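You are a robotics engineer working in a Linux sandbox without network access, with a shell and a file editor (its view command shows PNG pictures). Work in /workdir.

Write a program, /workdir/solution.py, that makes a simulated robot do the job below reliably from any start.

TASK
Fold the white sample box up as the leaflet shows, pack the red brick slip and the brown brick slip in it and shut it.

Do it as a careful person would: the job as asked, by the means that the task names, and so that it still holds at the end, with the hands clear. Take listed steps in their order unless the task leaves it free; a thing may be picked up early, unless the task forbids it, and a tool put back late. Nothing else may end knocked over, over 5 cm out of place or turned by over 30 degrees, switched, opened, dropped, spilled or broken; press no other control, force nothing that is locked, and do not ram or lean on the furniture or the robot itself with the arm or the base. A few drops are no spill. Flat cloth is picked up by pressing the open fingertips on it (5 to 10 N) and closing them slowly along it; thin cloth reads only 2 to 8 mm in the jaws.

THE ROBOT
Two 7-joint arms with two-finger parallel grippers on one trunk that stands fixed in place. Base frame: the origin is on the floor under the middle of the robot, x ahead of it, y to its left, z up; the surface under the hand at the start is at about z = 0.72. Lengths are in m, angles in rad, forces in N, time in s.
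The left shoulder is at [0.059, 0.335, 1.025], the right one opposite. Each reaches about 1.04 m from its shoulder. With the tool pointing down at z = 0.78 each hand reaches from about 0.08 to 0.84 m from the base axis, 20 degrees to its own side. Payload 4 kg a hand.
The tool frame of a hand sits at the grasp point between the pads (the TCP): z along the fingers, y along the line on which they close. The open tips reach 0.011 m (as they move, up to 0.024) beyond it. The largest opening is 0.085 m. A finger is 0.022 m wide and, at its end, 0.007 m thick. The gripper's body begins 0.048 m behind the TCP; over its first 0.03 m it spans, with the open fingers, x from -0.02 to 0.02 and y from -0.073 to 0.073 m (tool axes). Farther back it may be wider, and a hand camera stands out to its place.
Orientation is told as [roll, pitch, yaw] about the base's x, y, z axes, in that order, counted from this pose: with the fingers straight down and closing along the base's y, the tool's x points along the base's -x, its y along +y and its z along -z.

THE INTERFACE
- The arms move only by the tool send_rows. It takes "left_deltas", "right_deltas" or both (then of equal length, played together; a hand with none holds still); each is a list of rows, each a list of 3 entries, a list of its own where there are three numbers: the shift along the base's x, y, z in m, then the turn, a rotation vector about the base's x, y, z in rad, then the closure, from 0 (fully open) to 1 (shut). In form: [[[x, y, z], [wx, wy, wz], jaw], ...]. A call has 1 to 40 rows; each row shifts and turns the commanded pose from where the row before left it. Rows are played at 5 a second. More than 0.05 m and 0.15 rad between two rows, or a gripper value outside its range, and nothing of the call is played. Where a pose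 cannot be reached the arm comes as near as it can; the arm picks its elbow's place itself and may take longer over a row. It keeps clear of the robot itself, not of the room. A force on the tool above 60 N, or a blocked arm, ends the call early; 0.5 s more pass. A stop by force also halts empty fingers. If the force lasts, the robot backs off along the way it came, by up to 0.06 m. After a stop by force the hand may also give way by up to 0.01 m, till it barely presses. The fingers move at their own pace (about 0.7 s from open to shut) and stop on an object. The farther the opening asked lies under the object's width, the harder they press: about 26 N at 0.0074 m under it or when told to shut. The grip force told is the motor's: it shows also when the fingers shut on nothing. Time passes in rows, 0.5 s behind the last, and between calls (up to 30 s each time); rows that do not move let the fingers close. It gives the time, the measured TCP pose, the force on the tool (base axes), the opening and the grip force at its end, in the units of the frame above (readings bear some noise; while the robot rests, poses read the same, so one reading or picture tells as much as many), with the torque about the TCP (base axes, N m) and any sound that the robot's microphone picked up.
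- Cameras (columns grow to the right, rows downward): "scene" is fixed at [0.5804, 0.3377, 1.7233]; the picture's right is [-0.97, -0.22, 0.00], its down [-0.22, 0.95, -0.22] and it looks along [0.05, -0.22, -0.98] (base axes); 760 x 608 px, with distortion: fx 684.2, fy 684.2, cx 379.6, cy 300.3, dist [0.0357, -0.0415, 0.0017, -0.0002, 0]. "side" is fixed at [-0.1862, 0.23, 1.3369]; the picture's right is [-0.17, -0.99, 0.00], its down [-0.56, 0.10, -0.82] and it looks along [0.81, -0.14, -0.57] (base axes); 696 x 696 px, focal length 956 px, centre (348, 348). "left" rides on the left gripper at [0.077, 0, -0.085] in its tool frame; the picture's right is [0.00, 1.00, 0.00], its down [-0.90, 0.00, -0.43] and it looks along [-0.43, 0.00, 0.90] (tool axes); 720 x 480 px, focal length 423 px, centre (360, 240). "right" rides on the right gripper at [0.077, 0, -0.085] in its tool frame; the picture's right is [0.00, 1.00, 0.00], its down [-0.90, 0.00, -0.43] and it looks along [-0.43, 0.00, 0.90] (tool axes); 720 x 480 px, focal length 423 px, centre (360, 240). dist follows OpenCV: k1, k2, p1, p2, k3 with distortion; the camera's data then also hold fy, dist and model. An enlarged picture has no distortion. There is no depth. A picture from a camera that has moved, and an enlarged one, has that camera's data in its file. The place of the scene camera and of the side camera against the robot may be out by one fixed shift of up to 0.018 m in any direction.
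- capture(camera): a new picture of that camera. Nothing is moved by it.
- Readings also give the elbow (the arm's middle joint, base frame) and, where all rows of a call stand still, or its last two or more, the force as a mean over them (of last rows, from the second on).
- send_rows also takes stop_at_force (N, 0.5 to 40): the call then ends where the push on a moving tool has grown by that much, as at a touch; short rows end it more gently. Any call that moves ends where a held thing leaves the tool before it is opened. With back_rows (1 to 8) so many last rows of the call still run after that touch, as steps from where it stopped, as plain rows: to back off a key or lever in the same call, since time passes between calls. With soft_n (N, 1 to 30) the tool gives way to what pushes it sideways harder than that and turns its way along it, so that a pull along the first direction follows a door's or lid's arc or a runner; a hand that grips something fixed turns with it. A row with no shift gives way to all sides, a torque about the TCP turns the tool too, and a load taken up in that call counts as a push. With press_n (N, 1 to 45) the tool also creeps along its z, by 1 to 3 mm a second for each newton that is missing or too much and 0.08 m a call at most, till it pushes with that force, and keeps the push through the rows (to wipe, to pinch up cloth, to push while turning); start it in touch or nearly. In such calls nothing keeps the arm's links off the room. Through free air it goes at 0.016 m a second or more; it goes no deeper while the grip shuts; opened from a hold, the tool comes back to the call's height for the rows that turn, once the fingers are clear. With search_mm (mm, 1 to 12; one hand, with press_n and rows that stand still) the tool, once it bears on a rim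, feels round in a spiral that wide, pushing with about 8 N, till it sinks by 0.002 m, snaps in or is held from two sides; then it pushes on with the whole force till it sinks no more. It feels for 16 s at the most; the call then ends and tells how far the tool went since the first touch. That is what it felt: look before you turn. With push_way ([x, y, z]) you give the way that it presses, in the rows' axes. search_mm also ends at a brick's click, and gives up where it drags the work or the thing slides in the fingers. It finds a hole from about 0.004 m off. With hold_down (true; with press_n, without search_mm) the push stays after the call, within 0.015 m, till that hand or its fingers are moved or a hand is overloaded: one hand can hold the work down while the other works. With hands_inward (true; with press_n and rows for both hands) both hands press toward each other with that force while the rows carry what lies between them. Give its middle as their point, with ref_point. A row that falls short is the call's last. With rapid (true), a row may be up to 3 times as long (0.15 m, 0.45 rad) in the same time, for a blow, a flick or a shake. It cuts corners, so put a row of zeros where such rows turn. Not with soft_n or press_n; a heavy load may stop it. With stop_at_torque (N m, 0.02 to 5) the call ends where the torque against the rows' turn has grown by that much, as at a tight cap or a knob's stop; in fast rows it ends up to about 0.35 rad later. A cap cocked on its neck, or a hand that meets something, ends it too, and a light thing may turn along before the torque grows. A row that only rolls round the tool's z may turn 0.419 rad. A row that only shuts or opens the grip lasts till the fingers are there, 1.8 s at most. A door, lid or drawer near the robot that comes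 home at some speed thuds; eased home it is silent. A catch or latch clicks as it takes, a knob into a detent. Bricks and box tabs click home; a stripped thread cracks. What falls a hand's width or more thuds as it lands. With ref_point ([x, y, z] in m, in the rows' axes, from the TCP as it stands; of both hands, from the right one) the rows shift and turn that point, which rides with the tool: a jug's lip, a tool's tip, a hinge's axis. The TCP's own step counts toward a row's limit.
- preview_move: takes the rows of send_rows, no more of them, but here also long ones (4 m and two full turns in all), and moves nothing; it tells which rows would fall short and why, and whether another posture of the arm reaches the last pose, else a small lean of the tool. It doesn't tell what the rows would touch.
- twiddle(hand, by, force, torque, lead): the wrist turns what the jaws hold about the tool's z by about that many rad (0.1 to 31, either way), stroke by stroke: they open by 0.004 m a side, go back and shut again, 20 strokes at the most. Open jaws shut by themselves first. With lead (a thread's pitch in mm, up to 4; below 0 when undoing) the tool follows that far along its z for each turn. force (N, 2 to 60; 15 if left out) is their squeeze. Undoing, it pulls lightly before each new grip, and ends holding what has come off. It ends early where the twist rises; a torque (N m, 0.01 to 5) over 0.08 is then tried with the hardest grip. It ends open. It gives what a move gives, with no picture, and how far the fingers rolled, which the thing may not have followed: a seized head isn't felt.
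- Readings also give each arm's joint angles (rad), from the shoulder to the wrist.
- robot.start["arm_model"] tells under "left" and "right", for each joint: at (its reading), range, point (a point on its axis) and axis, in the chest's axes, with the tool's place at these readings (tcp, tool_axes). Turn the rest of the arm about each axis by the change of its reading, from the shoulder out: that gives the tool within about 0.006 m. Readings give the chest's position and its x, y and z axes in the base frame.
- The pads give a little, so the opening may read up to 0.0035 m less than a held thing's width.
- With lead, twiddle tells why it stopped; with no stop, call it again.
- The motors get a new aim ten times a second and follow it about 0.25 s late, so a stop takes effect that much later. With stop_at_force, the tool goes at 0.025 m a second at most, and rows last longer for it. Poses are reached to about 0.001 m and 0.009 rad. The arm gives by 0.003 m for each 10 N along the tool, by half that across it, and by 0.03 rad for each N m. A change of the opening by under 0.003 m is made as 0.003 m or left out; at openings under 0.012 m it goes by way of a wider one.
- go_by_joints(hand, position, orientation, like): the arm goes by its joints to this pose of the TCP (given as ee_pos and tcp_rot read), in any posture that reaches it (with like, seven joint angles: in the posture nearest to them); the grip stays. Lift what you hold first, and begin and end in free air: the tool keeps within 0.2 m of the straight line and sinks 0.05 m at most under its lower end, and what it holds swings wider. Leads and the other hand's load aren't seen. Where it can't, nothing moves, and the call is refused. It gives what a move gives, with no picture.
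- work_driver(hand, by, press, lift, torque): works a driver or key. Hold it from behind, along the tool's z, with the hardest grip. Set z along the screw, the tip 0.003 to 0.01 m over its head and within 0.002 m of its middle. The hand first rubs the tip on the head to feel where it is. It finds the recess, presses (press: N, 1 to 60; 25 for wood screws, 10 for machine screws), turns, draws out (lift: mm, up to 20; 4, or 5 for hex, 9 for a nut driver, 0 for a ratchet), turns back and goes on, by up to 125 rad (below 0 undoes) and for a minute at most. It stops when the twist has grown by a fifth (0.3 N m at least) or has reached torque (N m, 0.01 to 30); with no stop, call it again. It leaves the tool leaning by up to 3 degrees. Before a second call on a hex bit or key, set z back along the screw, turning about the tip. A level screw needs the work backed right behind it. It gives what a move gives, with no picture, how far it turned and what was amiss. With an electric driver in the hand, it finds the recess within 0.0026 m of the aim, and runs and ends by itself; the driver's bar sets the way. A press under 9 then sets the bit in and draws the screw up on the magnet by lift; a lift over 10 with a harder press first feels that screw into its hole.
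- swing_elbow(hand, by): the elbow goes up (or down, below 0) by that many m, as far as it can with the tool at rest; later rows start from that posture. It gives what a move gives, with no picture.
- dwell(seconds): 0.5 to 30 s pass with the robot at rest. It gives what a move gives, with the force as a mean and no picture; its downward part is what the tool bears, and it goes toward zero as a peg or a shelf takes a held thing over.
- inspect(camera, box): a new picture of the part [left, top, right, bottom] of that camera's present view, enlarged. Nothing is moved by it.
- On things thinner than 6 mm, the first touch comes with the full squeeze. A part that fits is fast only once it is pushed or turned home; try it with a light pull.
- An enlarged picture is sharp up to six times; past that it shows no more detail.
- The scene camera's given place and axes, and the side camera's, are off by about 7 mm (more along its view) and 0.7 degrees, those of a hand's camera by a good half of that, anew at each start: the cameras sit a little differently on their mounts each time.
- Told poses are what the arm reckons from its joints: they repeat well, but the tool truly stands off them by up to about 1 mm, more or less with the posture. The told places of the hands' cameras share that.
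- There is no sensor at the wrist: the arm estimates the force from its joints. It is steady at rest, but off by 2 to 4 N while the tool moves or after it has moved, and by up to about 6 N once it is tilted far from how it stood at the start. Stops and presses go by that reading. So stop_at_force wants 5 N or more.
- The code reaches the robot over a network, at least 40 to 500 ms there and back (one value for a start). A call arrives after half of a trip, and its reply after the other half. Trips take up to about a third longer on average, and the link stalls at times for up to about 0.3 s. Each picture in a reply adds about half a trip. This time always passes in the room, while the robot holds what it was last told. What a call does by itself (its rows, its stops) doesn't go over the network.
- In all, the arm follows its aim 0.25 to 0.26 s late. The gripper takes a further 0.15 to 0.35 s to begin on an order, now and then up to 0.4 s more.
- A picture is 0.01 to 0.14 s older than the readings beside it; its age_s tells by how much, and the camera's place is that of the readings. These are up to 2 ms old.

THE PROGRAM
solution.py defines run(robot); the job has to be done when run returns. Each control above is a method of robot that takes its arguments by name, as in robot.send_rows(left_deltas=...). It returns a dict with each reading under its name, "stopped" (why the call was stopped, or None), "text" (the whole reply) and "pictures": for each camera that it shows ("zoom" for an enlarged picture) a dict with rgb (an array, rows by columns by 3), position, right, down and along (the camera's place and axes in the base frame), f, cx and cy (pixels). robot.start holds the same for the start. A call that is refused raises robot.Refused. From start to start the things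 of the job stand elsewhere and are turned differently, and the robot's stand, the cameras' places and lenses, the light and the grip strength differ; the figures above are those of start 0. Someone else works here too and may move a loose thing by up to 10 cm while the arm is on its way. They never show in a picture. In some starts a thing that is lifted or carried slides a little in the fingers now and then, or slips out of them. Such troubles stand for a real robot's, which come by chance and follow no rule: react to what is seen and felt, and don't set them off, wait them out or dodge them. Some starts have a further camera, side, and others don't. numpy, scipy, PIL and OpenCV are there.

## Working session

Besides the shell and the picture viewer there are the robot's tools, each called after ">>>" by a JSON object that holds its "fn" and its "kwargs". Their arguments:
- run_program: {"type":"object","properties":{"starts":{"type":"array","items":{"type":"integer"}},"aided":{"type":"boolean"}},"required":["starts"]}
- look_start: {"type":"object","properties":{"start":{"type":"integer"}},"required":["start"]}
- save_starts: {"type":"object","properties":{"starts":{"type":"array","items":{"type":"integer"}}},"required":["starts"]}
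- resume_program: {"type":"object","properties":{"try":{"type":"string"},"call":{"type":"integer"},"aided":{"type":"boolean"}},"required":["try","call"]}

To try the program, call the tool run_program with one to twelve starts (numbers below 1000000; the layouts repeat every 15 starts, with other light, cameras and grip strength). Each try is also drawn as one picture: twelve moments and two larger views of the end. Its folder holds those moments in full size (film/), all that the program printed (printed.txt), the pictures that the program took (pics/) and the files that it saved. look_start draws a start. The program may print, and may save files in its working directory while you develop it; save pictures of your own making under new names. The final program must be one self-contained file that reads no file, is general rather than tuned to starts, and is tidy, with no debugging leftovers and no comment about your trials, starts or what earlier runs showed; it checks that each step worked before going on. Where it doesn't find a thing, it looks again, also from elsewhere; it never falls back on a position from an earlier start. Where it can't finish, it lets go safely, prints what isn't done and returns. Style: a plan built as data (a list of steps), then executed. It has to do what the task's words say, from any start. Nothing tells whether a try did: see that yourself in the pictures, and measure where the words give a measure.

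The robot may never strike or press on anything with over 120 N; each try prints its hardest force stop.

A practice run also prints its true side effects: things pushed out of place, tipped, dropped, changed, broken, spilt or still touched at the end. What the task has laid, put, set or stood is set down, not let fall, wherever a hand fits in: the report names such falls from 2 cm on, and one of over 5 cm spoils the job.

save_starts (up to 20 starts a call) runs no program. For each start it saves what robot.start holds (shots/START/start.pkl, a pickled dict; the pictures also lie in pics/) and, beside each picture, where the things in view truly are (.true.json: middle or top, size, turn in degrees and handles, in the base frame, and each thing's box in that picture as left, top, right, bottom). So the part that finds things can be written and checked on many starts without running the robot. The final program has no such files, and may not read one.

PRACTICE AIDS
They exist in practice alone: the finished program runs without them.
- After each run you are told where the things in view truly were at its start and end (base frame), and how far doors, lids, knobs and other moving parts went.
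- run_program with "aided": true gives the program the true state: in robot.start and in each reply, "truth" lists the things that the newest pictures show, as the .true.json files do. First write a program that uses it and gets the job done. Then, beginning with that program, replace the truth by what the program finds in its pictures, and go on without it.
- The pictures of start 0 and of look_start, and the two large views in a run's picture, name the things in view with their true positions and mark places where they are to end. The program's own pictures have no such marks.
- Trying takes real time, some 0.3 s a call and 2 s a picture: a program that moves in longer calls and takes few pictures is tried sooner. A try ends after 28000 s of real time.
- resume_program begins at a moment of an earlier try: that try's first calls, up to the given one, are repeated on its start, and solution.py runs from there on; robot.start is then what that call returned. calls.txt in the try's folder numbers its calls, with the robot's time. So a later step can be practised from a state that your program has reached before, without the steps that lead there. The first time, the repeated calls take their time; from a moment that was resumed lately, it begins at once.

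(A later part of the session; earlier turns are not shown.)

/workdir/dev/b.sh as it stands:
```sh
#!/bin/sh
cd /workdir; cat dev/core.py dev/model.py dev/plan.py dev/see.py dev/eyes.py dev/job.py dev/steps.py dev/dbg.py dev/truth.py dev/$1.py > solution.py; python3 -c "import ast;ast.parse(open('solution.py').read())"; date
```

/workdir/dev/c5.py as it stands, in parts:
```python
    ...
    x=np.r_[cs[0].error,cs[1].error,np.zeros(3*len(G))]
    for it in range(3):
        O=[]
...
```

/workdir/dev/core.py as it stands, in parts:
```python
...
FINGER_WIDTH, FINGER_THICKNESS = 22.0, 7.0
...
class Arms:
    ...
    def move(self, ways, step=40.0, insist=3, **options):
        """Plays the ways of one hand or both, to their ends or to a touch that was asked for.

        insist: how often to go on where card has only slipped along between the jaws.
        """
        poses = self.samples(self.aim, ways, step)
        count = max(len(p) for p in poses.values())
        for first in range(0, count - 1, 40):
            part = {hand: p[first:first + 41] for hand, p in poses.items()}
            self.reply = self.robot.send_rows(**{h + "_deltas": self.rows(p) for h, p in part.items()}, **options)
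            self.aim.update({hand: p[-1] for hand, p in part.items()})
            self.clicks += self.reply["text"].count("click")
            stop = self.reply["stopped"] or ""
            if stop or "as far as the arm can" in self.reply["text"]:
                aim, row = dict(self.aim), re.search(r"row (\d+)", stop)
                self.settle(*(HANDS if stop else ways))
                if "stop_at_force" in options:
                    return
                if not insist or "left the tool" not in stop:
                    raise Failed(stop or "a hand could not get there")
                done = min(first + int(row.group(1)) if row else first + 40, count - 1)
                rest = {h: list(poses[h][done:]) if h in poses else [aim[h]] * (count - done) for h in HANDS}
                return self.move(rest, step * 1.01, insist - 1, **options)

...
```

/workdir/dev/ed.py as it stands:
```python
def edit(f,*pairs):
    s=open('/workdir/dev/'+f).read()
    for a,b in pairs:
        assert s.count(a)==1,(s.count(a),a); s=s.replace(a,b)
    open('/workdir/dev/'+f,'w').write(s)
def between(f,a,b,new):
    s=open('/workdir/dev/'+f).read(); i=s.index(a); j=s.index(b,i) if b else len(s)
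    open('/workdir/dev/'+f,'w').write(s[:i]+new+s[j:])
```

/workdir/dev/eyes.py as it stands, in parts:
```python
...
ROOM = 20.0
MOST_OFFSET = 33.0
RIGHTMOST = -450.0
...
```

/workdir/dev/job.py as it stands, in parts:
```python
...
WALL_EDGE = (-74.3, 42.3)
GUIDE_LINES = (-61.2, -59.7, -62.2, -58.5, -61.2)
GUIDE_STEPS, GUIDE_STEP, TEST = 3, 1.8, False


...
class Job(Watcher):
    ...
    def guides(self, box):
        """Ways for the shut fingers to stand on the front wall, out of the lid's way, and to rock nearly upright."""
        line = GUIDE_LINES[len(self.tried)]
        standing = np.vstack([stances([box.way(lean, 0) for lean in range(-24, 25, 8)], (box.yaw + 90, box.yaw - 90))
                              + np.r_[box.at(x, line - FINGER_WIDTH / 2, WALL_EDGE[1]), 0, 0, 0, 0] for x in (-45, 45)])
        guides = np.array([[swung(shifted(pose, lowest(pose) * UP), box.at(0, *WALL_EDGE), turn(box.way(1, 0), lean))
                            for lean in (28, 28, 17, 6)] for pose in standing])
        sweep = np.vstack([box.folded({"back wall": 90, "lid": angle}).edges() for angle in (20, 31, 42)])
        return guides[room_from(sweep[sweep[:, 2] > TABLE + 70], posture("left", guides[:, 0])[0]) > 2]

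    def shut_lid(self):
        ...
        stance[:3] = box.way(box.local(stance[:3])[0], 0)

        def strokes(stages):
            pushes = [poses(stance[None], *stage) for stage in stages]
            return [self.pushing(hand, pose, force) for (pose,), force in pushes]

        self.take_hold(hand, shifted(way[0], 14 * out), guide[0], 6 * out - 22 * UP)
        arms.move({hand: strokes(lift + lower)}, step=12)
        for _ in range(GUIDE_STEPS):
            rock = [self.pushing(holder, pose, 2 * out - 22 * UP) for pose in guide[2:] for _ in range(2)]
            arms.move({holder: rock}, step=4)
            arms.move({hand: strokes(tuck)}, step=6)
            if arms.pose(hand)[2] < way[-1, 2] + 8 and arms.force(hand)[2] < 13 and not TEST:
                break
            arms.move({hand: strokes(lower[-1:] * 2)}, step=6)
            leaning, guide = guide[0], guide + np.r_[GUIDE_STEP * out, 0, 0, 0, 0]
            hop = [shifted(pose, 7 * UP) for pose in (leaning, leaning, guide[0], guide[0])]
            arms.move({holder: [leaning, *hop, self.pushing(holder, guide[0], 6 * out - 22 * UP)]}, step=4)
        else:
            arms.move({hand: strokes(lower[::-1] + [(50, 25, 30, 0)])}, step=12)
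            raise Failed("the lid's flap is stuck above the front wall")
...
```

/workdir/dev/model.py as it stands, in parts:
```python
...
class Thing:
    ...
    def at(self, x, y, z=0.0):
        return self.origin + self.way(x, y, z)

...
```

>>> {"fn": "resume_program", "kwargs": {"try": "073_start1022", "call": 242, "aided": true}}

```text
start 1022: the program ran to its end; ended at 662 s after 32 calls; force stops 0; side effects: none; picture: runs/079_start1022/film.png
truly, at the start (base frame, m): white sample box middle [0.596, 0.158, 0.721], turned -73.0 degrees; red brick slip middle [0.381, -0.023, 0.73], turned 143.0 degrees; white sample box inside top [0.598, 0.158, 0.723], turned -73.0 degrees; brown brick slip middle [0.522, -0.074, 0.73], turned 40.0 degrees; white sample box left front ear middle [0.475, 0.225, 0.721], turned to 0.0 degrees (shut 90.0, open 0.0); white sample box left side middle [0.566, 0.254, 0.721], turned to 0.0 degrees (shut 90.0, open 0.0); white sample box front wall middle [0.506, 0.129, 0.721], turned to -0.0 degrees (shut 90.0, open 0.0); white sample box wall top middle [0.485, 0.123, 0.721], turned to 0.0 degrees (shut 90.0, open 0.0); white sample box inner wall middle [0.463, 0.116, 0.721], turned to 0.0 degrees (shut 90.0, open 0.0); white sample box left back ear middle [0.654, 0.282, 0.721], turned to 0.0 degrees (shut 90.0, open 0.0); white sample box back wall middle [0.685, 0.186, 0.721], turned to -0.0 degrees (shut 90.0, open 0.0); white sample box right front ear middle [0.536, 0.033, 0.721], turned to 0.0 degrees (shut 90.0, open 0.0); white sample box right side middle [0.626, 0.061, 0.721], turned to 0.0 degrees (shut 90.0, open 0.0); white sample box left lid wing middle [0.745, 0.3, 0.721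], turned to 0.0 degrees (shut 90.0, open 0.0); white sample box right back ear middle [0.715, 0.089, 0.721], turned to 0.0 degrees (shut 90.0, open 0.0); white sample box lid middle [0.77, 0.212, 0.721], turned to 0.0 degrees (shut 90.0, open 0.0)
truly, at the end (base frame, m): white sample box middle [0.411, 0.069, 0.721], turned -75.0 degrees; red brick slip middle [0.408, 0.105, 0.733], turned -166.0 degrees; white sample box inside top [0.413, 0.07, 0.723], turned -75.0 degrees; brown brick slip middle [0.425, 0.039, 0.733], turned 15.0 degrees; white sample box lid flap middle [0.47, 0.085, 0.89], turned to 66.7 degrees (shut 90.0, open 0.0); white sample box left lid wing middle [0.462, 0.162, 0.819], turned to 90.2 degrees (shut 90.0, open 0.0); white sample box right lid wing middle [0.501, 0.014, 0.819], turned to 90.7 degrees (shut 90.0, open 0.0); white sample box lid middle [0.496, 0.092, 0.819], turned to 51.5 degrees (shut 90.0, open 0.0); white sample box wall top middle [0.342, 0.051, 0.761], turned to 85.4 degrees (shut 90.0, open 0.0); white sample box right side middle [0.432, -0.01, 0.741], turned to 89.0 degrees (shut 90.0, open 0.0); white sample box left back ear middle [0.466, 0.146, 0.741], turned to 85.3 degrees (shut 90.0, open 0.0); white sample box inner wall middle [0.346, 0.052, 0.742], turned to 93.5 degrees (shut 90.0, open 0.0); white sample box front wall middle [0.339, 0.05, 0.741], turned to 89.2 degrees (shut 90.0, open 0.0); white sample box left side middle [0.39, 0.149, 0.741], turned to 88.9 degrees (shut 90.0, open 0.0); white sample box right back ear middle [0.496, 0.03, 0.741], turned to 86.2 degrees (shut 90.0, open 0.0); white sample box back wall middle [0.495, 0.092, 0.736], turned to 48.6 degrees (shut 90.0, open 0.0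)
truly, parts that move: white sample box left front ear turns from 90 (shut) to 0 (open) degrees: 0 at the start, 0 to 0 on the way, 0 at the end; white sample box left side turns from 90 (shut) to 0 (open) degrees: 0 at the start, 0 to 88.9 on the way, 88.9 at the end; white sample box front wall turns from 90 (shut) to 0 (open) degrees: -0 at the start, -0 to 90.7 on the way, 89.2 at the end; white sample box wall top turns from 90 (shut) to 0 (open) degrees: 0 at the start, 0 to 85.9 on the way, 85.4 at the end; white sample box inner wall turns from 90 (shut) to 0 (open) degrees: 0 at the start, 0 to 93.5 on the way, 93.5 at the end; white sample box left back ear turns from 90 (shut) to 0 (open) degrees: 0 at the start, 0 to 90 on the way, 85.3 at the end; white sample box back wall turns from 90 (shut) to 0 (open) degrees: -0 at the start, -0 to 90.6 on the way, 48.6 at the end; white sample box right front ear turns from 90 (shut) to 0 (open) degrees: 0 at the start, 0 to 89.5 on the way, 89.5 at the end
shut the lid: the lid's flap is stuck above the front wall
left: ['shut the lid']
```

```bash
cd /workdir; cut -c1-150 runs/079_start1022/log.txt
```

```text
 #221 t=589 travel:1012 l[-102,173,210] F[0,0,2] w0 r[137,98,210] F[1,0,2] w0 room 114 rs=89 ls=89 rfe=90 rbe=86 lbe=84 wt=86 iw=93 bw=10 lid=3 rlw=92
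 ~ locate look good 379 bad 74 shift 1.3
LOOK t=589 box[404,69,-73] err[1.6,-2.5] 0.7 rs=89-1 ls=89-1 rfe=90+0 lfe=90+0 rbe=86-3 lbe=84+2 fw=89+0 wt=86-6 iw=93+6 bw=10+0 lid=3+0 rlw=92-1 llw=
== shut the lid (call 223)
  share left [30,258,16] [0,3,18] hold [-45,-67,48] [-31,8,194] room 34
 #224 t=599 travel:1012 l[29,272,95] F[-1,-1,3] w0 r[-44,-67,139] F[-2,1,2] w0 room 51 fw=89
  [225] right hand out of reach, approached as far as the arm can: row 1
 ~ locate has_moved good 135 bad 53 shift 1.1
 #228 t=603 approach:1163 l[29,272,18] F[1,1,2] w0 r[-45,-67,61] F[-2,0,1] w0  
 #229 t=605 take_hold:1212 l[30,271,15] F[1,1,2] w0 r[-44,-67,45] F[-2,-1,16] w0  
 #231 t=615 shut_lid:1787 l[30,26,67] F[-1,6,15] w0 r[-45,-69,44] F[-3,-4,17] w0  rbe=89 lbe=89 bw=87 lid=70 lf=57
 #232 t=617 shut_lid:1790 l[29,23,61] F[2,3,7] w0 r[-45,-70,42] F[0,-4,18] w0  bw=90 lid=72 lf=101
 #233 t=619 shut_lid:1791 l[29,18,52] F[0,8,12] w0 r[-45,-70,42] F[0,-4,17] w0  lid=80 lf=106
 #234 t=620 shut_lid:1794 l[29,22,61] F[1,1,4] w0 r[-45,-70,42] F[0,-4,18] w0  bw=86 lid=84 lf=97
 #235 t=624 shut_lid:1797 l[29,22,60] F[1,2,4] w0 r[-42,-66,43] F[-3,-5,14] w0  lid=82 lf=90 X=409
 #236 t=626 shut_lid:1790 l[29,22,61] F[1,1,4] w0 r[-43,-66,42] F[2,-4,17] w0  lf=94
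 #237 t=628 shut_lid:1791 l[30,13,49] F[2,4,6] w0 r[-43,-66,42] F[1,-4,17] w0  lid=88 lf=92
 #238 t=629 shut_lid:1794 l[29,22,61] F[2,0,1] w0 r[-43,-66,42] F[2,-4,17] w0  lf=90
 #239 t=633 shut_lid:1797 l[29,22,61] F[2,0,1] w0 r[-43,-65,43] F[-1,-2,16] w0  
 #240 t=635 shut_lid:1790 l[29,22,61] F[2,0,1] w0 r[-43,-66,42] F[4,-4,19] w0  
 #241 t=637 shut_lid:1791 l[29,13,49] F[1,3,5] w0 r[-43,-66,42] F[3,-3,19] w0  
 #242 t=638 shut_lid:1794 l[29,22,61] F[0,0,2] w0 r[-43,-66,42] F[3,-3,19] w0  A=-75
 #243 t=642 shut_lid:1797 l[29,22,61] F[0,0,2] w0 r[-43,-64,43] F[-2,-3,14] w0  
 #244 t=644 shut_lid:1790 l[29,22,61] F[0,0,2] w0 r[-43,-64,42] F[2,-4,21] w0  
 #245 t=646 shut_lid:1791 l[29,13,49] F[1,3,5] w0 r[-44,-64,42] F[2,-3,21] w0  
 #246 t=647 shut_lid:1794 l[30,23,62] F[1,0,1] w0 r[-44,-64,42] F[2,-3,21] w0  
 #247 t=651 shut_lid:1797 l[30,23,61] F[1,0,1] w0 r[-43,-62,43] F[-1,-3,16] w0  X=411
 #248 t=655 shut_lid:1799 l[30,139,134] F[1,-2,2] w0 r[-43,-62,43] F[-1,-3,16] w0  
!! shut the lid: the lid's flap is stuck above the front wall
 #249 t=657 let_go:1821 l[30,139,134] F[1,-2,2] w0 r[-42,-62,103] F[1,2,1] w0  rbe=86 lbe=85 bw=49 lid=52 lf=67
 #250 t=661 travel:1012 l[-120,116,210] F[2,0,3] w0 r[91,-46,210] F[0,3,1] w0 room 93 
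 ~ locate look good 226 bad 35 shift 6.4
LOOK t=661 box[411,69,-75] err[0.4,-2.1] -0.0 bw=49+0 lid=52+0 red[-35,7] e2 brown[32,8] e0
!! left: ['shut the lid']
```

```bash
cd /workdir; cat > /tmp/e.py <<'EOF'
import sys; sys.path.insert(0,'/workdir/dev')
from ed import edit, between
edit('job.py',('GUIDE_LINES = (-61.2, -59.7, -62.2, -58.5, -61.2)\nGUIDE_STEPS, GUIDE_STEP, TEST = 3, 1.8, False\n','GUIDE_LINE, GUIDE_STEP = -60.0, 1.8\n'),
(' and not TEST:',':'),('range(GUIDE_STEPS)','range(3)'),
('        line = GUIDE_LINES[len(self.tried)]\n','        line = GUIDE_LINE - FINGER_WIDTH / 2\n'),
('box.at(x, line - FINGER_WIDTH / 2, WALL_EDGE[1])','box.at(x, line, WALL_EDGE[1])'))
EOF
python3 /tmp/e.py; sed -n '160,235p' runs/073_start1064/calls.txt | sed 's/send_rows/S/; s/capture/c/; s/ s / /' | tr '\n' ';'; echo; grep -n "== " runs/074_start1064/log.txt | tail -14; awk '/== fold the right lid wing/{f=1} /== fold the left lid wing/{f=0} f' runs/074_start1064/log.txt | cut -c1-170
```

```text
160 355.1 S;161 357.9 S;162 358.0 c;163 358.2 c;164 362.6 S;165 362.7 c;166 363.9 S;167 365.7 S;168 367.4 S;169 370.9 S;170 371.0 c;171 371.2 c;172 374.0 S;173 376.0 S;174 380.2 S;175 380.3 c;176 380.5 c;177 386.2 S;178 386.3 c;179 387.3 S;180 389.6 S;181 395.2 S;182 397.6 S;183 399.0 swing_elbow;184 399.1 c;185 399.2 c;186 407.1 S;187 407.2 c;188 407.3 c;189 408.7 S;190 410.5 S;191 413.4 S;192 415.2 S;193 418.0 S;194 419.6 swing_elbow;195 419.7 c;196 419.8 c;197 424.5 S;198 424.6 c;199 424.8 c;200 425.9 S;201 427.7 S;202 430.1 S;203 431.7 S;204 438.7 S;205 442.4 S;206 443.6 S;207 447.4 S;208 447.5 c;209 447.6 c;210 455.0 S;211 456.1 swing_elbow;212 456.2 c;213 456.4 c;214 458.8 S;215 460.8 S;216 462.6 S;217 464.2 S;218 470.4 S;219 473.2 S;220 475.3 S;221 476.6 swing_elbow;222 478.9 S;223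 479.0 c;224 479.2 c;225 483.5 S;226 483.6 c;227 483.8 c;228 485.4 S;229 487.3 S;230 489.3 S;231 490.9 S;232 496.1 S;233 499.9 S;234 501.0 S;235 503.8 S;
121:== crease the front (call 119)
139:== roll the front over the ears and lock it (call 136)
162:== pack the red slip (call 156)
176:== push the red slip aside (call 169)
185:== pack the brown slip (call 176)
198:== bring the lid within reach (call 189)
208:== fold the right lid wing up (call 197)
222:== fold the left lid wing up (call 210)
237:== fold the left lid wing up (call 224)
251:== fold the lid flap up (call 237)
265:== have the red slip in the box (call 250)
269:== have the brown slip in the box (call 253)
273:== crease the back wall (call 256)
288:== shut the lid (call 270)
== fold the right lid wing up (call 197)
  share right [126,190,2] [-16,-22,-39] hold [-25,190,5] [-6,10,60] room 22
 #198 t=438 travel:1012 l[-24,190,97] F[1,0,-2] w0 r[124,190,95] F[2,0,-0] w0 room 66 
 ~ locate has_moved good 90 bad 31 shift 0.3
 #201 t=440 approach:1163 l[-25,190,18] F[1,0,0] w0 r[123,191,14] F[2,1,1] w0  
 #202 t=442 take_hold:1211 l[-25,190,3] F[-2,1,38] w0 r[125,190,2] F[3,-2,3] w0  
 #203 t=444 raise_flap:1252 l[-27,190,3] F[-5,2,39] w0 r[120,188,2] F[28,1,3] w0  X=495
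 #204 t=446 raise_flap:1255 l[-26,190,3] F[-6,1,39] w0 r[116,188,18] F[24,1,7] w0  rlw=32 Y=22
 #205 t=453 raise_flap:1265 l[-25,190,3] F[-6,1,38] w0 r[66,188,7] F[2,2,11] w0  rlw=172
 #206 t=457 fold_flap:1281 l[-25,190,3] F[-6,1,38] w0 r[111,190,45] F[2,0,0] w0  rlw=91
 #207 t=458 release:1218 l[-25,190,15] F[1,0,-1] w0 r[111,191,45] F[2,0,-0] w0  
 #208 t=460 travel:1012 l[-112,151,210] F[0,2,0] w0 r[68,-25,210] F[2,0,0] w0 room 67 
 ~ locate look good 286 bad 50 shift 1.9
LOOK t=460 box[494,22,-40] err[-0.1,-1.1] 1.0 wt=87-8 iw=92+7 rlw=91-1 red[-34,3] e2 brown[33,6] e1
```

```bash
cd /workdir; grep -l "blocked" runs/*/log.txt runs/*/printed.txt 2>/dev/null | tr '\n' ' '; echo; for f in $(grep -l blocked runs/0[5-7]*/log.txt); do grep -B2 -A1 -m1 "blocked" $f | cut -c1-190; echo; done | head -50
```

```text
runs/064_start103/log.txt runs/020_start0/printed.txt runs/032_start0/printed.txt runs/064_start103/printed.txt runs/073_start1064/printed.txt 
 #235 t=574 travel:920 l[-125,60,210] F[1,0,-0] w0 r[127,9,210] F[0,0,1] w0 room 66 
 ~ locate look good 144 bad 108 shift 2.5
  [238] the right upper arm leant on something, up to 32 N | stopped in row 10 (right hand): the arm was blocked (upper arm on something outside); the commanded pose is now the measured one
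 #238 t=584 travel:920 l[-411,56,297] F[0,0,0] w0 r[334,73,290] F[-1,1,-0] w0 room 65 
```

```bash
cd /workdir; sed -i 's/^MOST_OFFSET = 33.0/MOST_OFFSET = 31.0/' dev/eyes.py; dev/b.sh e2; OMP_NUM_THREADS=1 python3 dev/off.py "range(15)" 2>&1 | grep -v leaf | head -40
```

```text
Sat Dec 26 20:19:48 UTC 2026
0 cpu 9 robot 387 end [560,114,-38]
1 cpu 11 robot 400 end [559,36,-66]
2 cpu 8 robot 398 end [580,121,-73]
3 cpu 10 robot 418 end [562,109,-40]
4 cpu 10 robot 433 end [576,127,-38]
5 cpu 11 robot 413 end [551,170,-58]
6 cpu 11 robot 411 end [565,87,-62]
7 cpu 10 robot 407 end [553,199,-53]
8 cpu 11 robot 414 end [570,111,-38]
  travel room 6 approach; at end: between 20 things [116,254] ease [-13,24]
9 cpu 11 robot 418 end [573,137,-57]
10 cpu 11 robot 385 end [559,117,-57]
11 cpu 10 robot 415 end [557,155,-32]
12 cpu 9 robot 401 end [585,121,-37]
13 cpu 11 robot 404 end [589,85,-92]
14 cpu 9 robot 424 end [613,164,-37]
```

>>> {"fn": "run_program", "kwargs": {"starts": [1001,1085,601,619,637,655,673], "aided": true}}

```text
start 1001: the program ran to its end; ended at 554 s after 245 calls; force stops 0; side effects: none; picture: runs/080_start1001/film.png
truly, at the start (base frame, m): white sample box middle [0.591, 0.161, 0.721], turned -72.0 degrees; red brick slip middle [0.413, 0.035, 0.73], turned -106.0 degrees; white sample box inside top [0.592, 0.161, 0.723], turned -72.0 degrees; brown brick slip middle [0.522, -0.185, 0.73], turned -135.0 degrees; white sample box left side middle [0.559, 0.257, 0.721], turned to 0.0 degrees (shut 90.0, open 0.0); white sample box left front ear middle [0.469, 0.227, 0.721], turned to 0.0 degrees (shut 90.0, open 0.0); white sample box left back ear middle [0.647, 0.286, 0.721], turned to 0.0 degrees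 (shut 90.0, open 0.0); white sample box front wall middle [0.502, 0.131, 0.721], turned to -0.0 degrees (shut 90.0, open 0.0); white sample box wall top middle [0.48, 0.124, 0.721], turned to 0.0 degrees (shut 90.0, open 0.0); white sample box back wall middle [0.68, 0.191, 0.721], turned to -0.0 degrees (shut 90.0, open 0.0); white sample box inner wall middle [0.459, 0.117, 0.721], turned to 0.0 degrees (shut 90.0, open 0.0); white sample box left lid wing middle [0.737, 0.306, 0.721], turned to 0.0 degrees (shut 90.0, open 0.0); white sample box right front ear middle [0.533, 0.035, 0.721], turned to 0.0 degrees (shut 90.0, open 0.0); white sample box lid middle [0.764, 0.219, 0.721], turned to 0.0 degrees (shut 90.0, open 0.0); white sample box right side middle [0.623, 0.065, 0.721], turned to 0.0 degrees (shut 90.0, open 0.0); white sample box right back ear middle [0.711, 0.095, 0.721], turned to 0.0 degrees (shut 90.0, open 0.0)
truly, at the end (base frame, m): white sample box middle [0.447, 0.005, 0.721], turned -36.0 degrees; red brick slip middle [0.421, 0.033, 0.733], turned -127.0 degrees; white sample box inside top [0.448, 0.006, 0.723], turned -36.0 degrees; brown brick slip middle [0.475, -0.007, 0.733], turned -126.0 degrees; white sample box wall top middle [0.405, -0.053, 0.761], turned to 75.5 degrees (shut 90.0, open 0.0); white sample box inner wall middle [0.407, -0.05, 0.743], turned to 103.1 degrees (shut 90.0, open 0.0); white sample box front wall middle [0.403, -0.055, 0.741], turned to 89.5 degrees (shut 90.0, open 0.0); white sample box lid flap middle [0.409, -0.047, 0.741], turned to 89.2 degrees (shut 90.0, open 0.0); white sample box left front ear middle [0.358, -0.019, 0.741], turned to 89.5 degrees (shut 90.0, open 0.0); white sample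 box lid middle [0.449, 0.008, 0.759], turned to 91.2 degrees (shut 90.0, open 0.0); white sample box left back ear middle [0.441, 0.097, 0.741], turned to 89.7 degrees (shut 90.0, open 0.0); white sample box right front ear middle [0.451, -0.087, 0.741], turned to 89.5 degrees (shut 90.0, open 0.0); white sample box left lid wing middle [0.386, 0.052, 0.744], turned to 89.4 degrees (shut 90.0, open 0.0); white sample box left side middle [0.381, 0.053, 0.741], turned to 89.1 degrees (shut 90.0, open 0.0); white sample box back wall middle [0.49, 0.064, 0.741], turned to 90.4 degrees (shut 90.0, open 0.0); white sample box right lid wing middle [0.51, -0.039, 0.744], turned to 92.3 degrees (shut 90.0, open 0.0)
truly, parts that move: white sample box left side turns from 90 (shut) to 0 (open) degrees: 0 at the start, 0 to 160.9 on the way, 89.1 at the end; white sample box left front ear turns from 90 (shut) to 0 (open) degrees: 0 at the start, -77 to 150.8 on the way, 89.5 at the end; white sample box left back ear turns from 90 (shut) to 0 (open) degrees: 0 at the start, -77 to 167.8 on the way, 89.7 at the end; white sample box front wall turns from 90 (shut) to 0 (open) degrees: -0 at the start, -0.2 to 91.5 on the way, 89.5 at the end; white sample box wall top turns from 90 (shut) to 0 (open) degrees: 0 at the start, 0 to 80 on the way, 75.5 at the end; white sample box back wall turns from 90 (shut) to 0 (open) degrees: -0 at the start, -0.6 to 90.6 on the way, 90.4 at the end; white sample box inner wall turns from 90 (shut) to 0 (open) degrees: 0 at the start, 0 to 125.1 on the way, 103.1 at the end; white sample box left lid wing turns from 90 (shut) to 0 (open) degrees: 0 at the start, 0 to 172 on the way, 89.4 at the end
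left: []

start 1085: the program ran to its end; ended at 629 s after 294 calls; force stops 0; side effects: none; picture: runs/080_start1085/film.png
truly, at the start (base frame, m): white sample box middle [0.547, 0.174, 0.721], turned -63.0 degrees; red brick slip middle [0.359, 0.036, 0.73], turned 14.0 degrees; white sample box inside top [0.548, 0.175, 0.723], turned -63.0 degrees; brown brick slip middle [0.58, -0.096, 0.73], turned -95.0 degrees; white sample box left lid wing middle [0.668, 0.34, 0.721], turned to 0.0 degrees (shut 90.0, open 0.0); white sample box left back ear middle [0.583, 0.306, 0.721], turned to 0.0 degrees (shut 90.0, open 0.0); star knob middle [0.793, 0.551, 0.741], turned 135.0 degrees; white sample box left side middle [0.5, 0.264, 0.721], turned to 0.0 degrees (shut 90.0, open 0.0); star knob middle [0.846, 0.498, 0.741], turned 135.0 degrees; white sample box lid middle [0.708, 0.258, 0.721], turned to 0.0 degrees (shut 90.0, open 0.0); white sample box back wall middle [0.63, 0.217, 0.721], turned to -0.0 degrees (shut 90.0, open 0.0); white sample box lid flap middle [0.783, 0.297, 0.721], turned to 0.0 degrees (shut 90.0, open 0.0); white sample box right front ear middle [0.509, 0.041, 0.721], turned to 0.0 degrees (shut 90.0, open 0.0); star knob middle [0.846, 0.604, 0.741], turned 135.0 degrees; star knob middle [0.899, 0.551, 0.741], turned 135.0 degrees; white sample box left front ear middle [0.416, 0.22, 0.721], turned to 0.0 degrees (shut 90.0, open 0.0)
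truly, at the end (base frame, m): white sample box middle [0.393, 0.071, 0.721], turned -59.0 degrees; red brick slip middle [0.379, 0.105, 0.733], turned 30.0 degrees; white sample box inside top [0.394, 0.072, 0.723], turned -59.0 degrees; brown brick slip middle [0.413, 0.048, 0.733], turned -149.0 degrees; white sample box wall top middle [0.332, 0.035, 0.761], turned to 85.1 degrees (shut 90.0, open 0.0); white sample box right front ear middle [0.361, -0.014, 0.741], turned to 89.5 degrees (shut 90.0, open 0.0); white sample box front wall middle [0.329, 0.033, 0.741], turned to 89.2 degrees (shut 90.0, open 0.0); white sample box inner wall middle [0.335, 0.037, 0.742], turned to 93.8 degrees (shut 90.0, open 0.0); white sample box lid flap middle [0.338, 0.039, 0.74], turned to 88.0 degrees (shut 90.0, open 0.0); white sample box left back ear middle [0.423, 0.159, 0.741], turned to 89.5 degrees (shut 90.0, open 0.0); white sample box lid middle [0.397, 0.074, 0.758], turned to 92.2 degrees (shut 90.0, open 0.0); white sample box right lid wing middle [0.435, 0.007, 0.743], turned to 91.2 degrees (shut 90.0, open 0.0); white sample box left front ear middle [0.303, 0.085, 0.741], turned to 89.5 degrees (shut 90.0, open 0.0); white sample box right side middle [0.435, 0.001, 0.741], turned to 89.2 degrees (shut 90.0, open 0.0); white sample box back wall middle [0.457, 0.109, 0.741], turned to 90.1 degrees (shut 90.0, open 0.0); white sample box left lid wing middle [0.356, 0.139, 0.743], turned to 89.7 degrees (shut 90.0, open 0.0)
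truly, parts that move: white sample box left lid wing turns from 90 (shut) to 0 (open) degrees: 0 at the start, 0 to 172 on the way, 89.7 at the end; white sample box left back ear turns from 90 (shut) to 0 (open) degrees: 0 at the start, -73.5 to 161 on the way, 89.5 at the end; white sample box left side turns from 90 (shut) to 0 (open) degrees: 0 at the start, 0 to 160.8 on the way, 88.9 at the end; white sample box lid turns from 90 (shut) to 0 (open) degrees: 0 at the start, -0.1 to 92.2 on the way, 92.2 at the end; white sample box back wall turns from 90 (shut) to 0 (open) degrees: -0 at the start, -0.6 to 90.6 on the way, 90.1 at the end; white sample box lid flap turns from 90 (shut) to 0 (open) degrees: 0 at the start, -0.1 to 129.2 on the way, 88 at the end; white sample box right front ear turns from 90 (shut) to 0 (open) degrees: 0 at the start, -78.9 to 155.5 on the way, 89.5 at the end; white sample box left front ear turns from 90 (shut) to 0 (open) degrees: 0 at the start, -73.5 to 146.6 on the way, 89.5 at the end
left: []

start 601: the program ran to its end; ended at 591 s after 279 calls; force stops 0; side effects: none; picture: runs/080_start601/film.png
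truly, at the start (base frame, m): white sample box middle [0.573, 0.022, 0.721], turned -76.0 degrees; red brick slip middle [0.345, 0.044, 0.73], turned -159.0 degrees; white sample box inside top [0.574, 0.023, 0.723], turned -76.0 degrees; brown brick slip middle [0.336, -0.087, 0.73], turned -149.0 degrees; white sample box left side middle [0.548, 0.12, 0.721], turned to 0.0 degrees (shut 90.0, open 0.0); white sample box left front ear middle [0.456, 0.097, 0.721], turned to 0.0 degrees (shut 90.0, open 0.0); white sample box left back ear middle [0.638, 0.143, 0.721], turned to 0.0 degrees (shut 90.0, open 0.0); white sample box front wall middle [0.482, -0.001, 0.721], turned to -0.0 degrees (shut 90.0, open 0.0); white sample box wall top middle [0.459, -0.006, 0.721], turned to 0.0 degrees (shut 90.0, open 0.0); white sample box right front ear middle [0.505, -0.099, 0.721], turned to 0.0 degrees (shut 90.0, open 0.0); white sample box back wall middle [0.663, 0.045, 0.721], turned to -0.0 degrees (shut 90.0, open 0.0); white sample box inner wall middle [0.438, -0.012, 0.721], turned to 0.0 degrees (shut 90.0, open 0.0); white sample box left lid wing middle [0.729, 0.156, 0.721], turned to 0.0 degrees (shut 90.0, open 0.0); white sample box right side middle [0.597, -0.076, 0.721], turned to 0.0 degrees (shut 90.0, open 0.0); white sample box lid middle [0.749, 0.067, 0.721], turned to -0.0 degrees (shut 90.0, open 0.0); leaflet middle [0.708, -0.273, 0.853], turned -174.0 degrees
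truly, at the end (base frame, m): white sample box middle [0.374, -0.029, 0.721], turned -73.0 degrees; red brick slip middle [0.374, 0.009, 0.733], turned -162.0 degrees; white sample box inside top [0.376, -0.028, 0.723], turned -73.0 degrees; brown brick slip middle [0.392, -0.056, 0.733], turned -162.0 degrees; white sample box left lid wing middle [0.355, 0.046, 0.746], turned to 89.7 degrees (shut 90.0, open 0.0); white sample box left side middle [0.35, 0.049, 0.741], turned to 89.4 degrees (shut 90.0, open 0.0); white sample box right back ear middle [0.459, -0.064, 0.741], turned to 89.2 degrees (shut 90.0, open 0.0); white sample box left back ear middle [0.424, 0.049, 0.741], turned to 89.2 degrees (shut 90.0, open 0.0); white sample box right lid wing middle [0.401, -0.101, 0.746], turned to 90.0 degrees (shut 90.0, open 0.0); white sample box right side middle [0.398, -0.107, 0.741], turned to 89.2 degrees (shut 90.0, open 0.0); white sample box lid middle [0.381, -0.027, 0.761], turned to 93.0 degrees (shut 90.0, open 0.0); white sample box back wall middle [0.446, -0.006, 0.741], turned to 86.7 degrees (shut 90.0, open 0.0); white sample box left front ear middle [0.289, 0.005, 0.741], turned to 89.5 degrees (shut 90.0, open 0.0); white sample box wall top middle [0.306, -0.05, 0.761], turned to 88.8 degrees (shut 90.0, open 0.0); white sample box lid flap middle [0.314, -0.047, 0.746], turned to 86.1 degrees (shut 90.0, open 0.0); white sample box right front ear middle [0.323, -0.105, 0.741], turned to 89.5 degrees (shut 90.0, open 0.0)
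truly, parts that move: white sample box left side turns from 90 (shut) to 0 (open) degrees: 0 at the start, 0 to 160.9 on the way, 89.4 at the end; white sample box left front ear turns from 90 (shut) to 0 (open) degrees: 0 at the start, -77.1 to 149.6 on the way, 89.5 at the end; white sample box left back ear turns from 90 (shut) to 0 (open) degrees: 0 at the start, -77 to 164.1 on the way, 89.2 at the end; white sample box front wall turns from 90 (shut) to 0 (open) degrees: -0 at the start, -0.1 to 90.9 on the way, 89.2 at the end; white sample box wall top turns from 90 (shut) to 0 (open) degrees: 0 at the start, 0 to 93 on the way, 88.8 at the end; white sample box right front ear turns from 90 (shut) to 0 (open) degrees: 0 at the start, -78.9 to 148.9 on the way, 89.5 at the end; white sample box back wall turns from 90 (shut) to 0 (open) degrees: -0 at the start, -0.9 to 90.6 on the way, 86.7 at the end; white sample box inner wall turns from 90 (shut) to 0 (open) degrees: 0 at the start, 0 to 125.8 on the way, 90.2 at the end
find the things: the views of the box do not agree
find the things: the views of the box do not agree
shut the lid: a hand could not get there
left: []

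start 619: the program ran to its end; ended at 555 s after 261 calls; force stops 0; side effects: none; picture: runs/080_start619/film.png
truly, at the start (base frame, m): white sample box middle [0.55, 0.057, 0.721], turned -53.0 degrees; red brick slip middle [0.37, -0.039, 0.73], turned 128.0 degrees; white sample box inside top [0.551, 0.058, 0.723], turned -53.0 degrees; brown brick slip middle [0.505, -0.145, 0.73], turned -18.0 degrees; white sample box left side middle [0.489, 0.138, 0.721], turned to 0.0 degrees (shut 90.0, open 0.0); white sample box left back ear middle [0.564, 0.194, 0.721], turned to 0.0 degrees (shut 90.0, open 0.0); white sample box back wall middle [0.625, 0.113, 0.721], turned to -0.0 degrees (shut 90.0, open 0.0); white sample box left front ear middle [0.413, 0.081, 0.721], turned to 0.0 degrees (shut 90.0, open 0.0); white sample box left lid wing middle [0.643, 0.241, 0.721], turned to 0.0 degrees (shut 90.0, open 0.0); white sample box front wall middle [0.475, 0.001, 0.721], turned to -0.0 degrees (shut 90.0, open 0.0); white sample box lid middle [0.696, 0.167, 0.721], turned to 0.0 degrees (shut 90.0, open 0.0); white sample box wall top middle [0.457, -0.013, 0.721], turned to 0.0 degrees (shut 90.0, open 0.0); white sample box inner wall middle [0.438, -0.026, 0.721], turned to 0.0 degrees (shut 90.0, open 0.0); white sample box right side middle [0.611, -0.024, 0.721], turned to 0.0 degrees (shut 90.0, open 0.0); white sample box right front ear middle [0.534, -0.08, 0.721], turned to 0.0 degrees (shut 90.0, open 0.0); white sample box right back ear middle [0.685, 0.032, 0.721], turned to 0.0 degrees (shut 90.0, open 0.0)
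truly, at the end (base frame, m): white sample box middle [0.448, -0.035, 0.721], turned -39.0 degrees; red brick slip middle [0.424, -0.007, 0.733], turned -129.0 degrees; white sample box inside top [0.449, -0.033, 0.723], turned -39.0 degrees; brown brick slip middle [0.475, -0.052, 0.733], turned 51.0 degrees; white sample box wall top middle [0.404, -0.09, 0.761], turned to 89.6 degrees (shut 90.0, open 0.0); white sample box front wall middle [0.402, -0.093, 0.741], turned to 89.2 degrees (shut 90.0, open 0.0); white sample box lid flap middle [0.409, -0.083, 0.742], turned to 84.9 degrees (shut 90.0, open 0.0); white sample box inner wall middle [0.406, -0.087, 0.741], turned to 89.4 degrees (shut 90.0, open 0.0); white sample box left front ear middle [0.359, -0.054, 0.741], turned to 89.5 degrees (shut 90.0, open 0.0); white sample box lid middle [0.453, -0.029, 0.759], turned to 94.4 degrees (shut 90.0, open 0.0); white sample box right front ear middle [0.448, -0.126, 0.741], turned to 89.5 degrees (shut 90.0, open 0.0); white sample box left back ear middle [0.447, 0.058, 0.741], turned to 89.2 degrees (shut 90.0, open 0.0); white sample box left lid wing middle [0.391, 0.018, 0.744], turned to 89.5 degrees (shut 90.0, open 0.0); white sample box left side middle [0.385, 0.017, 0.741], turned to 89.6 degrees (shut 90.0, open 0.0); white sample box back wall middle [0.495, 0.024, 0.741], turned to 86.8 degrees (shut 90.0, open 0.0); white sample box right lid wing middle [0.511, -0.079, 0.744], turned to 91.5 degrees (shut 90.0, open 0.0)
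truly, parts that move: white sample box left side turns from 90 (shut) to 0 (open) degrees: 0 at the start, 0 to 160.7 on the way, 89.6 at the end; white sample box left back ear turns from 90 (shut) to 0 (open) degrees: 0 at the start, -75.3 to 162.9 on the way, 89.2 at the end; white sample box back wall turns from 90 (shut) to 0 (open) degrees: -0 at the start, -0.8 to 90.6 on the way, 86.8 at the end; white sample box left front ear turns from 90 (shut) to 0 (open) degrees: 0 at the start, -75.4 to 155.2 on the way, 89.5 at the end; white sample box left lid wing turns from 90 (shut) to 0 (open) degrees: 0 at the start, 0 to 172 on the way, 89.5 at the end; white sample box front wall turns from 90 (shut) to 0 (open) degrees: -0 at the start, -0.1 to 90.8 on the way, 89.2 at the end; white sample box lid turns from 90 (shut) to 0 (open) degrees: 0 at the start, -0.2 to 94.4 on the way, 94.4 at the end; white sample box wall top turns from 90 (shut) to 0 (open) degrees: 0 at the start, 0 to 94.4 on the way, 89.6 at the end
left: []

start 637: the program ran to its end; ended at 597 s after 251 calls; force stops 0; side effects: none; picture: runs/080_start637/film.png
truly, at the start (base frame, m): white sample box middle [0.568, 0.129, 0.721], turned -18.0 degrees; red brick slip middle [0.374, 0.018, 0.73], turned 18.0 degrees; white sample box inside top [0.568, 0.13, 0.723], turned -18.0 degrees; brown brick slip middle [0.508, -0.111, 0.73], turned 176.0 degrees; white sample box left lid wing middle [0.536, 0.332, 0.721], turned to 0.0 degrees (shut 90.0, open 0.0); white sample box left back ear middle [0.5, 0.248, 0.721], turned to 0.0 degrees (shut 90.0, open 0.0); white sample box lid middle [0.623, 0.302, 0.721], turned to 0.0 degrees (shut 90.0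, open 0.0); white sample box lid flap middle [0.648, 0.382, 0.721], turned to 0.0 degrees (shut 90.0, open 0.0); white sample box inner wall middle [0.526, -0.004, 0.721], turned to 0.0 degrees (shut 90.0, open 0.0); white sample box back wall middle [0.596, 0.218, 0.721], turned to -0.0 degrees (shut 90.0, open 0.0); white sample box wall top middle [0.532, 0.017, 0.721], turned to 0.0 degrees (shut 90.0, open 0.0); white sample box front wall middle [0.539, 0.039, 0.721], turned to -0.0 degrees (shut 90.0, open 0.0); white sample box right front ear middle [0.635, 0.008, 0.721], turned to 0.0 degrees (shut 90.0, open 0.0); white sample box left side middle [0.471, 0.159, 0.721], turned to 0.0 degrees (shut 90.0, open 0.0); white sample box right lid wing middle [0.711, 0.277, 0.721], turned to 0.0 degrees (shut 90.0, open 0.0); white sample box left front ear middle [0.443, 0.069, 0.721], turned to 0.0 degrees (shut 90.0, open 0.0)
truly, at the end (base frame, m): white sample box middle [0.398, 0.081, 0.721], turned -57.0 degrees; red brick slip middle [0.386, 0.111, 0.733], turned 32.0 degrees; white sample box inside top [0.4, 0.081, 0.723], turned -57.0 degrees; brown brick slip middle [0.418, 0.059, 0.733], turned -147.0 degrees; white sample box left back ear middle [0.426, 0.169, 0.741], turned to 89.2 degrees (shut 90.0, open 0.0); white sample box right lid wing middle [0.444, 0.019, 0.746], turned to 92.7 degrees (shut 90.0, open 0.0); white sample box right back ear middle [0.49, 0.069, 0.741], turned to 89.2 degrees (shut 90.0, open 0.0); white sample box right side middle [0.443, 0.012, 0.741], turned to 89.5 degrees (shut 90.0, open 0.0); white sample box back wall middle [0.462, 0.121, 0.741], turned to 86.8 degrees (shut 90.0, open 0.0); white sample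 box left lid wing middle [0.361, 0.148, 0.746], turned to 90.8 degrees (shut 90.0, open 0.0); white sample box left side middle [0.354, 0.149, 0.741], turned to 89.5 degrees (shut 90.0, open 0.0); white sample box lid middle [0.404, 0.084, 0.76], turned to 93.5 degrees (shut 90.0, open 0.0); white sample box right front ear middle [0.37, -0.006, 0.741], turned to 89.5 degrees (shut 90.0, open 0.0); white sample box wall top middle [0.339, 0.042, 0.761], turned to 88.4 degrees (shut 90.0, open 0.0); white sample box lid flap middle [0.346, 0.047, 0.745], turned to 85.8 degrees (shut 90.0, open 0.0); white sample box inner wall middle [0.342, 0.044, 0.742], turned to 90.6 degrees (shut 90.0, open 0.0)
truly, parts that move: white sample box left lid wing turns from 90 (shut) to 0 (open) degrees: 0 at the start, 0 to 172 on the way, 90.8 at the end; white sample box left back ear turns from 90 (shut) to 0 (open) degrees: 0 at the start, -73.3 to 165.2 on the way, 89.2 at the end; white sample box lid turns from 90 (shut) to 0 (open) degrees: 0 at the start, -0.2 to 93.5 on the way, 93.5 at the end; white sample box lid flap turns from 90 (shut) to 0 (open) degrees: 0 at the start, 0 to 131.5 on the way, 85.8 at the end; white sample box inner wall turns from 90 (shut) to 0 (open) degrees: 0 at the start, 0 to 124.5 on the way, 90.6 at the end; white sample box back wall turns from 90 (shut) to 0 (open) degrees: -0 at the start, -0.7 to 90.6 on the way, 86.8 at the end; white sample box wall top turns from 90 (shut) to 0 (open) degrees: 0 at the start, 0 to 93.5 on the way, 88.4 at the end; white sample box front wall turns from 90 (shut) to 0 (open) degrees: -0 at the start, -0.2 to 90.8 on the way, 89.2 at the end
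left: []

start 655: the program ran to its end; ended at 579 s after 240 calls; force stops 0; side effects: none; picture: runs/080_start655/film.png
truly, at the start (base frame, m): white sample box middle [0.546, 0.098, 0.721], turned -67.0 degrees; red brick slip middle [0.396, -0.067, 0.73], turned 7.0 degrees; white sample box inside top [0.548, 0.099, 0.723], turned -67.0 degrees; brown brick slip middle [0.563, -0.154, 0.73], turned 163.0 degrees; white sample box left side middle [0.506, 0.191, 0.721], turned to 0.0 degrees (shut 90.0, open 0.0); white sample box left back ear middle [0.592, 0.227, 0.721], turned to 0.0 degrees (shut 90.0, open 0.0); white sample box left front ear middle [0.419, 0.153, 0.721], turned to 0.0 degrees (shut 90.0, open 0.0); white sample box right front ear middle [0.499, -0.032, 0.721], turned to 0.0 degrees (shut 90.0, open 0.0); white sample box back wall middle [0.632, 0.135, 0.721], turned to -0.0 degrees (shut 90.0, open 0.0); white sample box front wall middle [0.46, 0.061, 0.721], turned to -0.0 degrees (shut 90.0, open 0.0); white sample box left lid wing middle [0.68, 0.255, 0.721], turned to 0.0 degrees (shut 90.0, open 0.0); white sample box wall top middle [0.439, 0.052, 0.721], turned to 0.0 degrees (shut 90.0, open 0.0); white sample box right side middle [0.586, 0.005, 0.721], turned to 0.0 degrees (shut 90.0, open 0.0); white sample box inner wall middle [0.418, 0.043, 0.721], turned to 0.0 degrees (shut 90.0, open 0.0); white sample box lid middle [0.714, 0.17, 0.721], turned to 0.0 degrees (shut 90.0, open 0.0); white sample box right back ear middle [0.671, 0.042, 0.721], turned to 0.0 degrees (shut 90.0, open 0.0)
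truly, at the end (base frame, m): white sample box middle [0.402, 0.007, 0.721], turned -59.0 degrees; red brick slip middle [0.391, 0.042, 0.733], turned 31.0 degrees; white sample box inside top [0.404, 0.008, 0.723], turned -59.0 degrees; brown brick slip middle [0.425, -0.016, 0.733], turned -149.0 degrees; white sample box right lid wing middle [0.446, -0.056, 0.745], turned to 92.1 degrees (shut 90.0, open 0.0); white sample box right side middle [0.444, -0.063, 0.741], turned to 89.3 degrees (shut 90.0, open 0.0); white sample box right back ear middle [0.494, -0.008, 0.741], turned to 89.2 degrees (shut 90.0, open 0.0); white sample box left back ear middle [0.433, 0.094, 0.741], turned to 89.2 degrees (shut 90.0, open 0.0); white sample box lid middle [0.409, 0.01, 0.76], turned to 93.7 degrees (shut 90.0, open 0.0); white sample box back wall middle [0.467, 0.045, 0.741], turned to 86.8 degrees (shut 90.0, open 0.0); white sample box left lid wing middle [0.367, 0.075, 0.745], turned to 90.4 degrees (shut 90.0, open 0.0); white sample box left side middle [0.36, 0.077, 0.741], turned to 89.3 degrees (shut 90.0, open 0.0); white sample box right front ear middle [0.371, -0.079, 0.741], turned to 89.5 degrees (shut 90.0, open 0.0); white sample box wall top middle [0.341, -0.03, 0.761], turned to 87.4 degrees (shut 90.0, open 0.0); white sample box lid flap middle [0.349, -0.026, 0.744], turned to 85.6 degrees (shut 90.0, open 0.0); white sample box inner wall middle [0.345, -0.028, 0.742], turned to 91.5 degrees (shut 90.0, open 0.0)
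truly, parts that move: white sample box left side turns from 90 (shut) to 0 (open) degrees: 0 at the start, 0 to 160.5 on the way, 89.3 at the end; white sample box left back ear turns from 90 (shut) to 0 (open) degrees: 0 at the start, -72.7 to 162.1 on the way, 89.2 at the end; white sample box left front ear turns from 90 (shut) to 0 (open) degrees: 0 at the start, -72.7 to 154.4 on the way, 89.5 at the end; white sample box right front ear turns from 90 (shut) to 0 (open) degrees: 0 at the start, -78.6 to 152.9 on the way, 89.5 at the end; white sample box back wall turns from 90 (shut) to 0 (open) degrees: -0 at the start, -0.8 to 90.6 on the way, 86.8 at the end; white sample box front wall turns from 90 (shut) to 0 (open) degrees: -0 at the start, -0.1 to 90.9 on the way, 89.2 at the end; white sample box left lid wing turns from 90 (shut) to 0 (open) degrees: 0 at the start, 0 to 172 on the way, 90.4 at the end; white sample box wall top turns from 90 (shut) to 0 (open) degrees: 0 at the start, 0 to 91.9 on the way, 87.4 at the end
left: []

start 673: the program ran to its end; ended at 542 s after 249 calls; force stops 0; side effects: none; picture: runs/080_start673/film.png
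truly, at the start (base frame, m): white sample box middle [0.587, 0.051, 0.721], turned -97.0 degrees; red brick slip middle [0.362, 0.084, 0.73], turned -149.0 degrees; white sample box inside top [0.589, 0.05, 0.723], turned -97.0 degrees; brown brick slip middle [0.397, -0.133, 0.73], turned -75.0 degrees; leaflet middle [0.73, -0.286, 0.853], turned -164.0 degrees; white sample box right front ear middle [0.48, -0.037, 0.721], turned to 0.0 degrees (shut 90.0, open 0.0); white sample box right side middle [0.574, -0.05, 0.721], turned to 0.0 degrees (shut 90.0, open 0.0); white sample box left front ear middle [0.506, 0.163, 0.721], turned to 0.0 degrees (shut 90.0, open 0.0); white sample box right back ear middle [0.666, -0.061, 0.721], turned to 0.0 degrees (shut 90.0, open 0.0); white sample box left side middle [0.6, 0.151, 0.721], turned to 0.0 degrees (shut 90.0, open 0.0); white sample box wall top middle [0.471, 0.066, 0.721], turned to 0.0 degrees (shut 90.0, open 0.0); white sample box front wall middle [0.494, 0.063, 0.721], turned to -0.0 degrees (shut 90.0, open 0.0); white sample box inner wall middle [0.449, 0.068, 0.721], turned to 0.0 degrees (shut 90.0, open 0.0); white sample box left back ear middle [0.692, 0.139, 0.721], turned to 0.0 degrees (shut 90.0, open 0.0); white sample box right lid wing middle [0.758, -0.064, 0.721], turned to 0.0 degrees (shut 90.0, open 0.0); white sample box back wall middle [0.68, 0.038, 0.721], turned to -0.0 degrees (shut 90.0, open 0.0)
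truly, at the end (base frame, m): white sample box middle [0.408, 0.066, 0.721], turned -89.0 degrees; red brick slip middle [0.416, 0.104, 0.733], turned 2.0 degrees; white sample box inside top [0.409, 0.066, 0.723], turned -89.0 degrees; brown brick slip middle [0.414, 0.037, 0.733], turned 2.0 degrees; white sample box right lid wing middle [0.414, -0.011, 0.745], turned to 90.3 degrees (shut 90.0, open 0.0); white sample box right side middle [0.41, -0.015, 0.741], turned to 89.6 degrees (shut 90.0, open 0.0); white sample box left back ear middle [0.477, 0.127, 0.741], turned to 89.2 degrees (shut 90.0, open 0.0); white sample box left lid wing middle [0.411, 0.143, 0.745], turned to 90.5 degrees (shut 90.0, open 0.0); white sample box left side middle [0.406, 0.148, 0.741], turned to 89.6 degrees (shut 90.0, open 0.0); white sample box lid middle [0.415, 0.066, 0.759], turned to 94.0 degrees (shut 90.0, open 0.0); white sample box right back ear middle [0.48, 0.009, 0.741], turned to 89.2 degrees (shut 90.0, open 0.0); white sample box right front ear middle [0.338, 0.007, 0.741], turned to 89.5 degrees (shut 90.0, open 0.0); white sample box wall top middle [0.337, 0.065, 0.761], turned to 89.4 degrees (shut 90.0, open 0.0); white sample box back wall middle [0.483, 0.068, 0.741], turned to 86.8 degrees (shut 90.0, open 0.0); white sample box lid flap middle [0.345, 0.065, 0.743], turned to 85.3 degrees (shut 90.0, open 0.0); white sample box inner wall middle [0.34, 0.065, 0.741], turned to 89.5 degrees (shut 90.0, open 0.0)
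truly, parts that move: white sample box right front ear turns from 90 (shut) to 0 (open) degrees: 0 at the start, -76.9 to 153.7 on the way, 89.5 at the end; white sample box right side turns from 90 (shut) to 0 (open) degrees: 0 at the start, 0 to 160.9 on the way, 89.6 at the end; white sample box left front ear turns from 90 (shut) to 0 (open) degrees: 0 at the start, -78.8 to 155 on the way, 89.5 at the end; white sample box right back ear turns from 90 (shut) to 0 (open) degrees: 0 at the start, -76.9 to 156.7 on the way, 89.2 at the end; white sample box left side turns from 90 (shut) to 0 (open) degrees: 0 at the start, 0 to 161.4 on the way, 89.6 at the end; white sample box wall top turns from 90 (shut) to 0 (open) degrees: 0 at the start, 0 to 94.5 on the way, 89.4 at the end; white sample box front wall turns from 90 (shut) to 0 (open) degrees: -0 at the start, -0.1 to 90.8 on the way, 89.2 at the end; white sample box inner wall turns from 90 (shut) to 0 (open) degrees: 0 at the start, 0 to 124.1 on the way, 89.5 at the end
left: []
```

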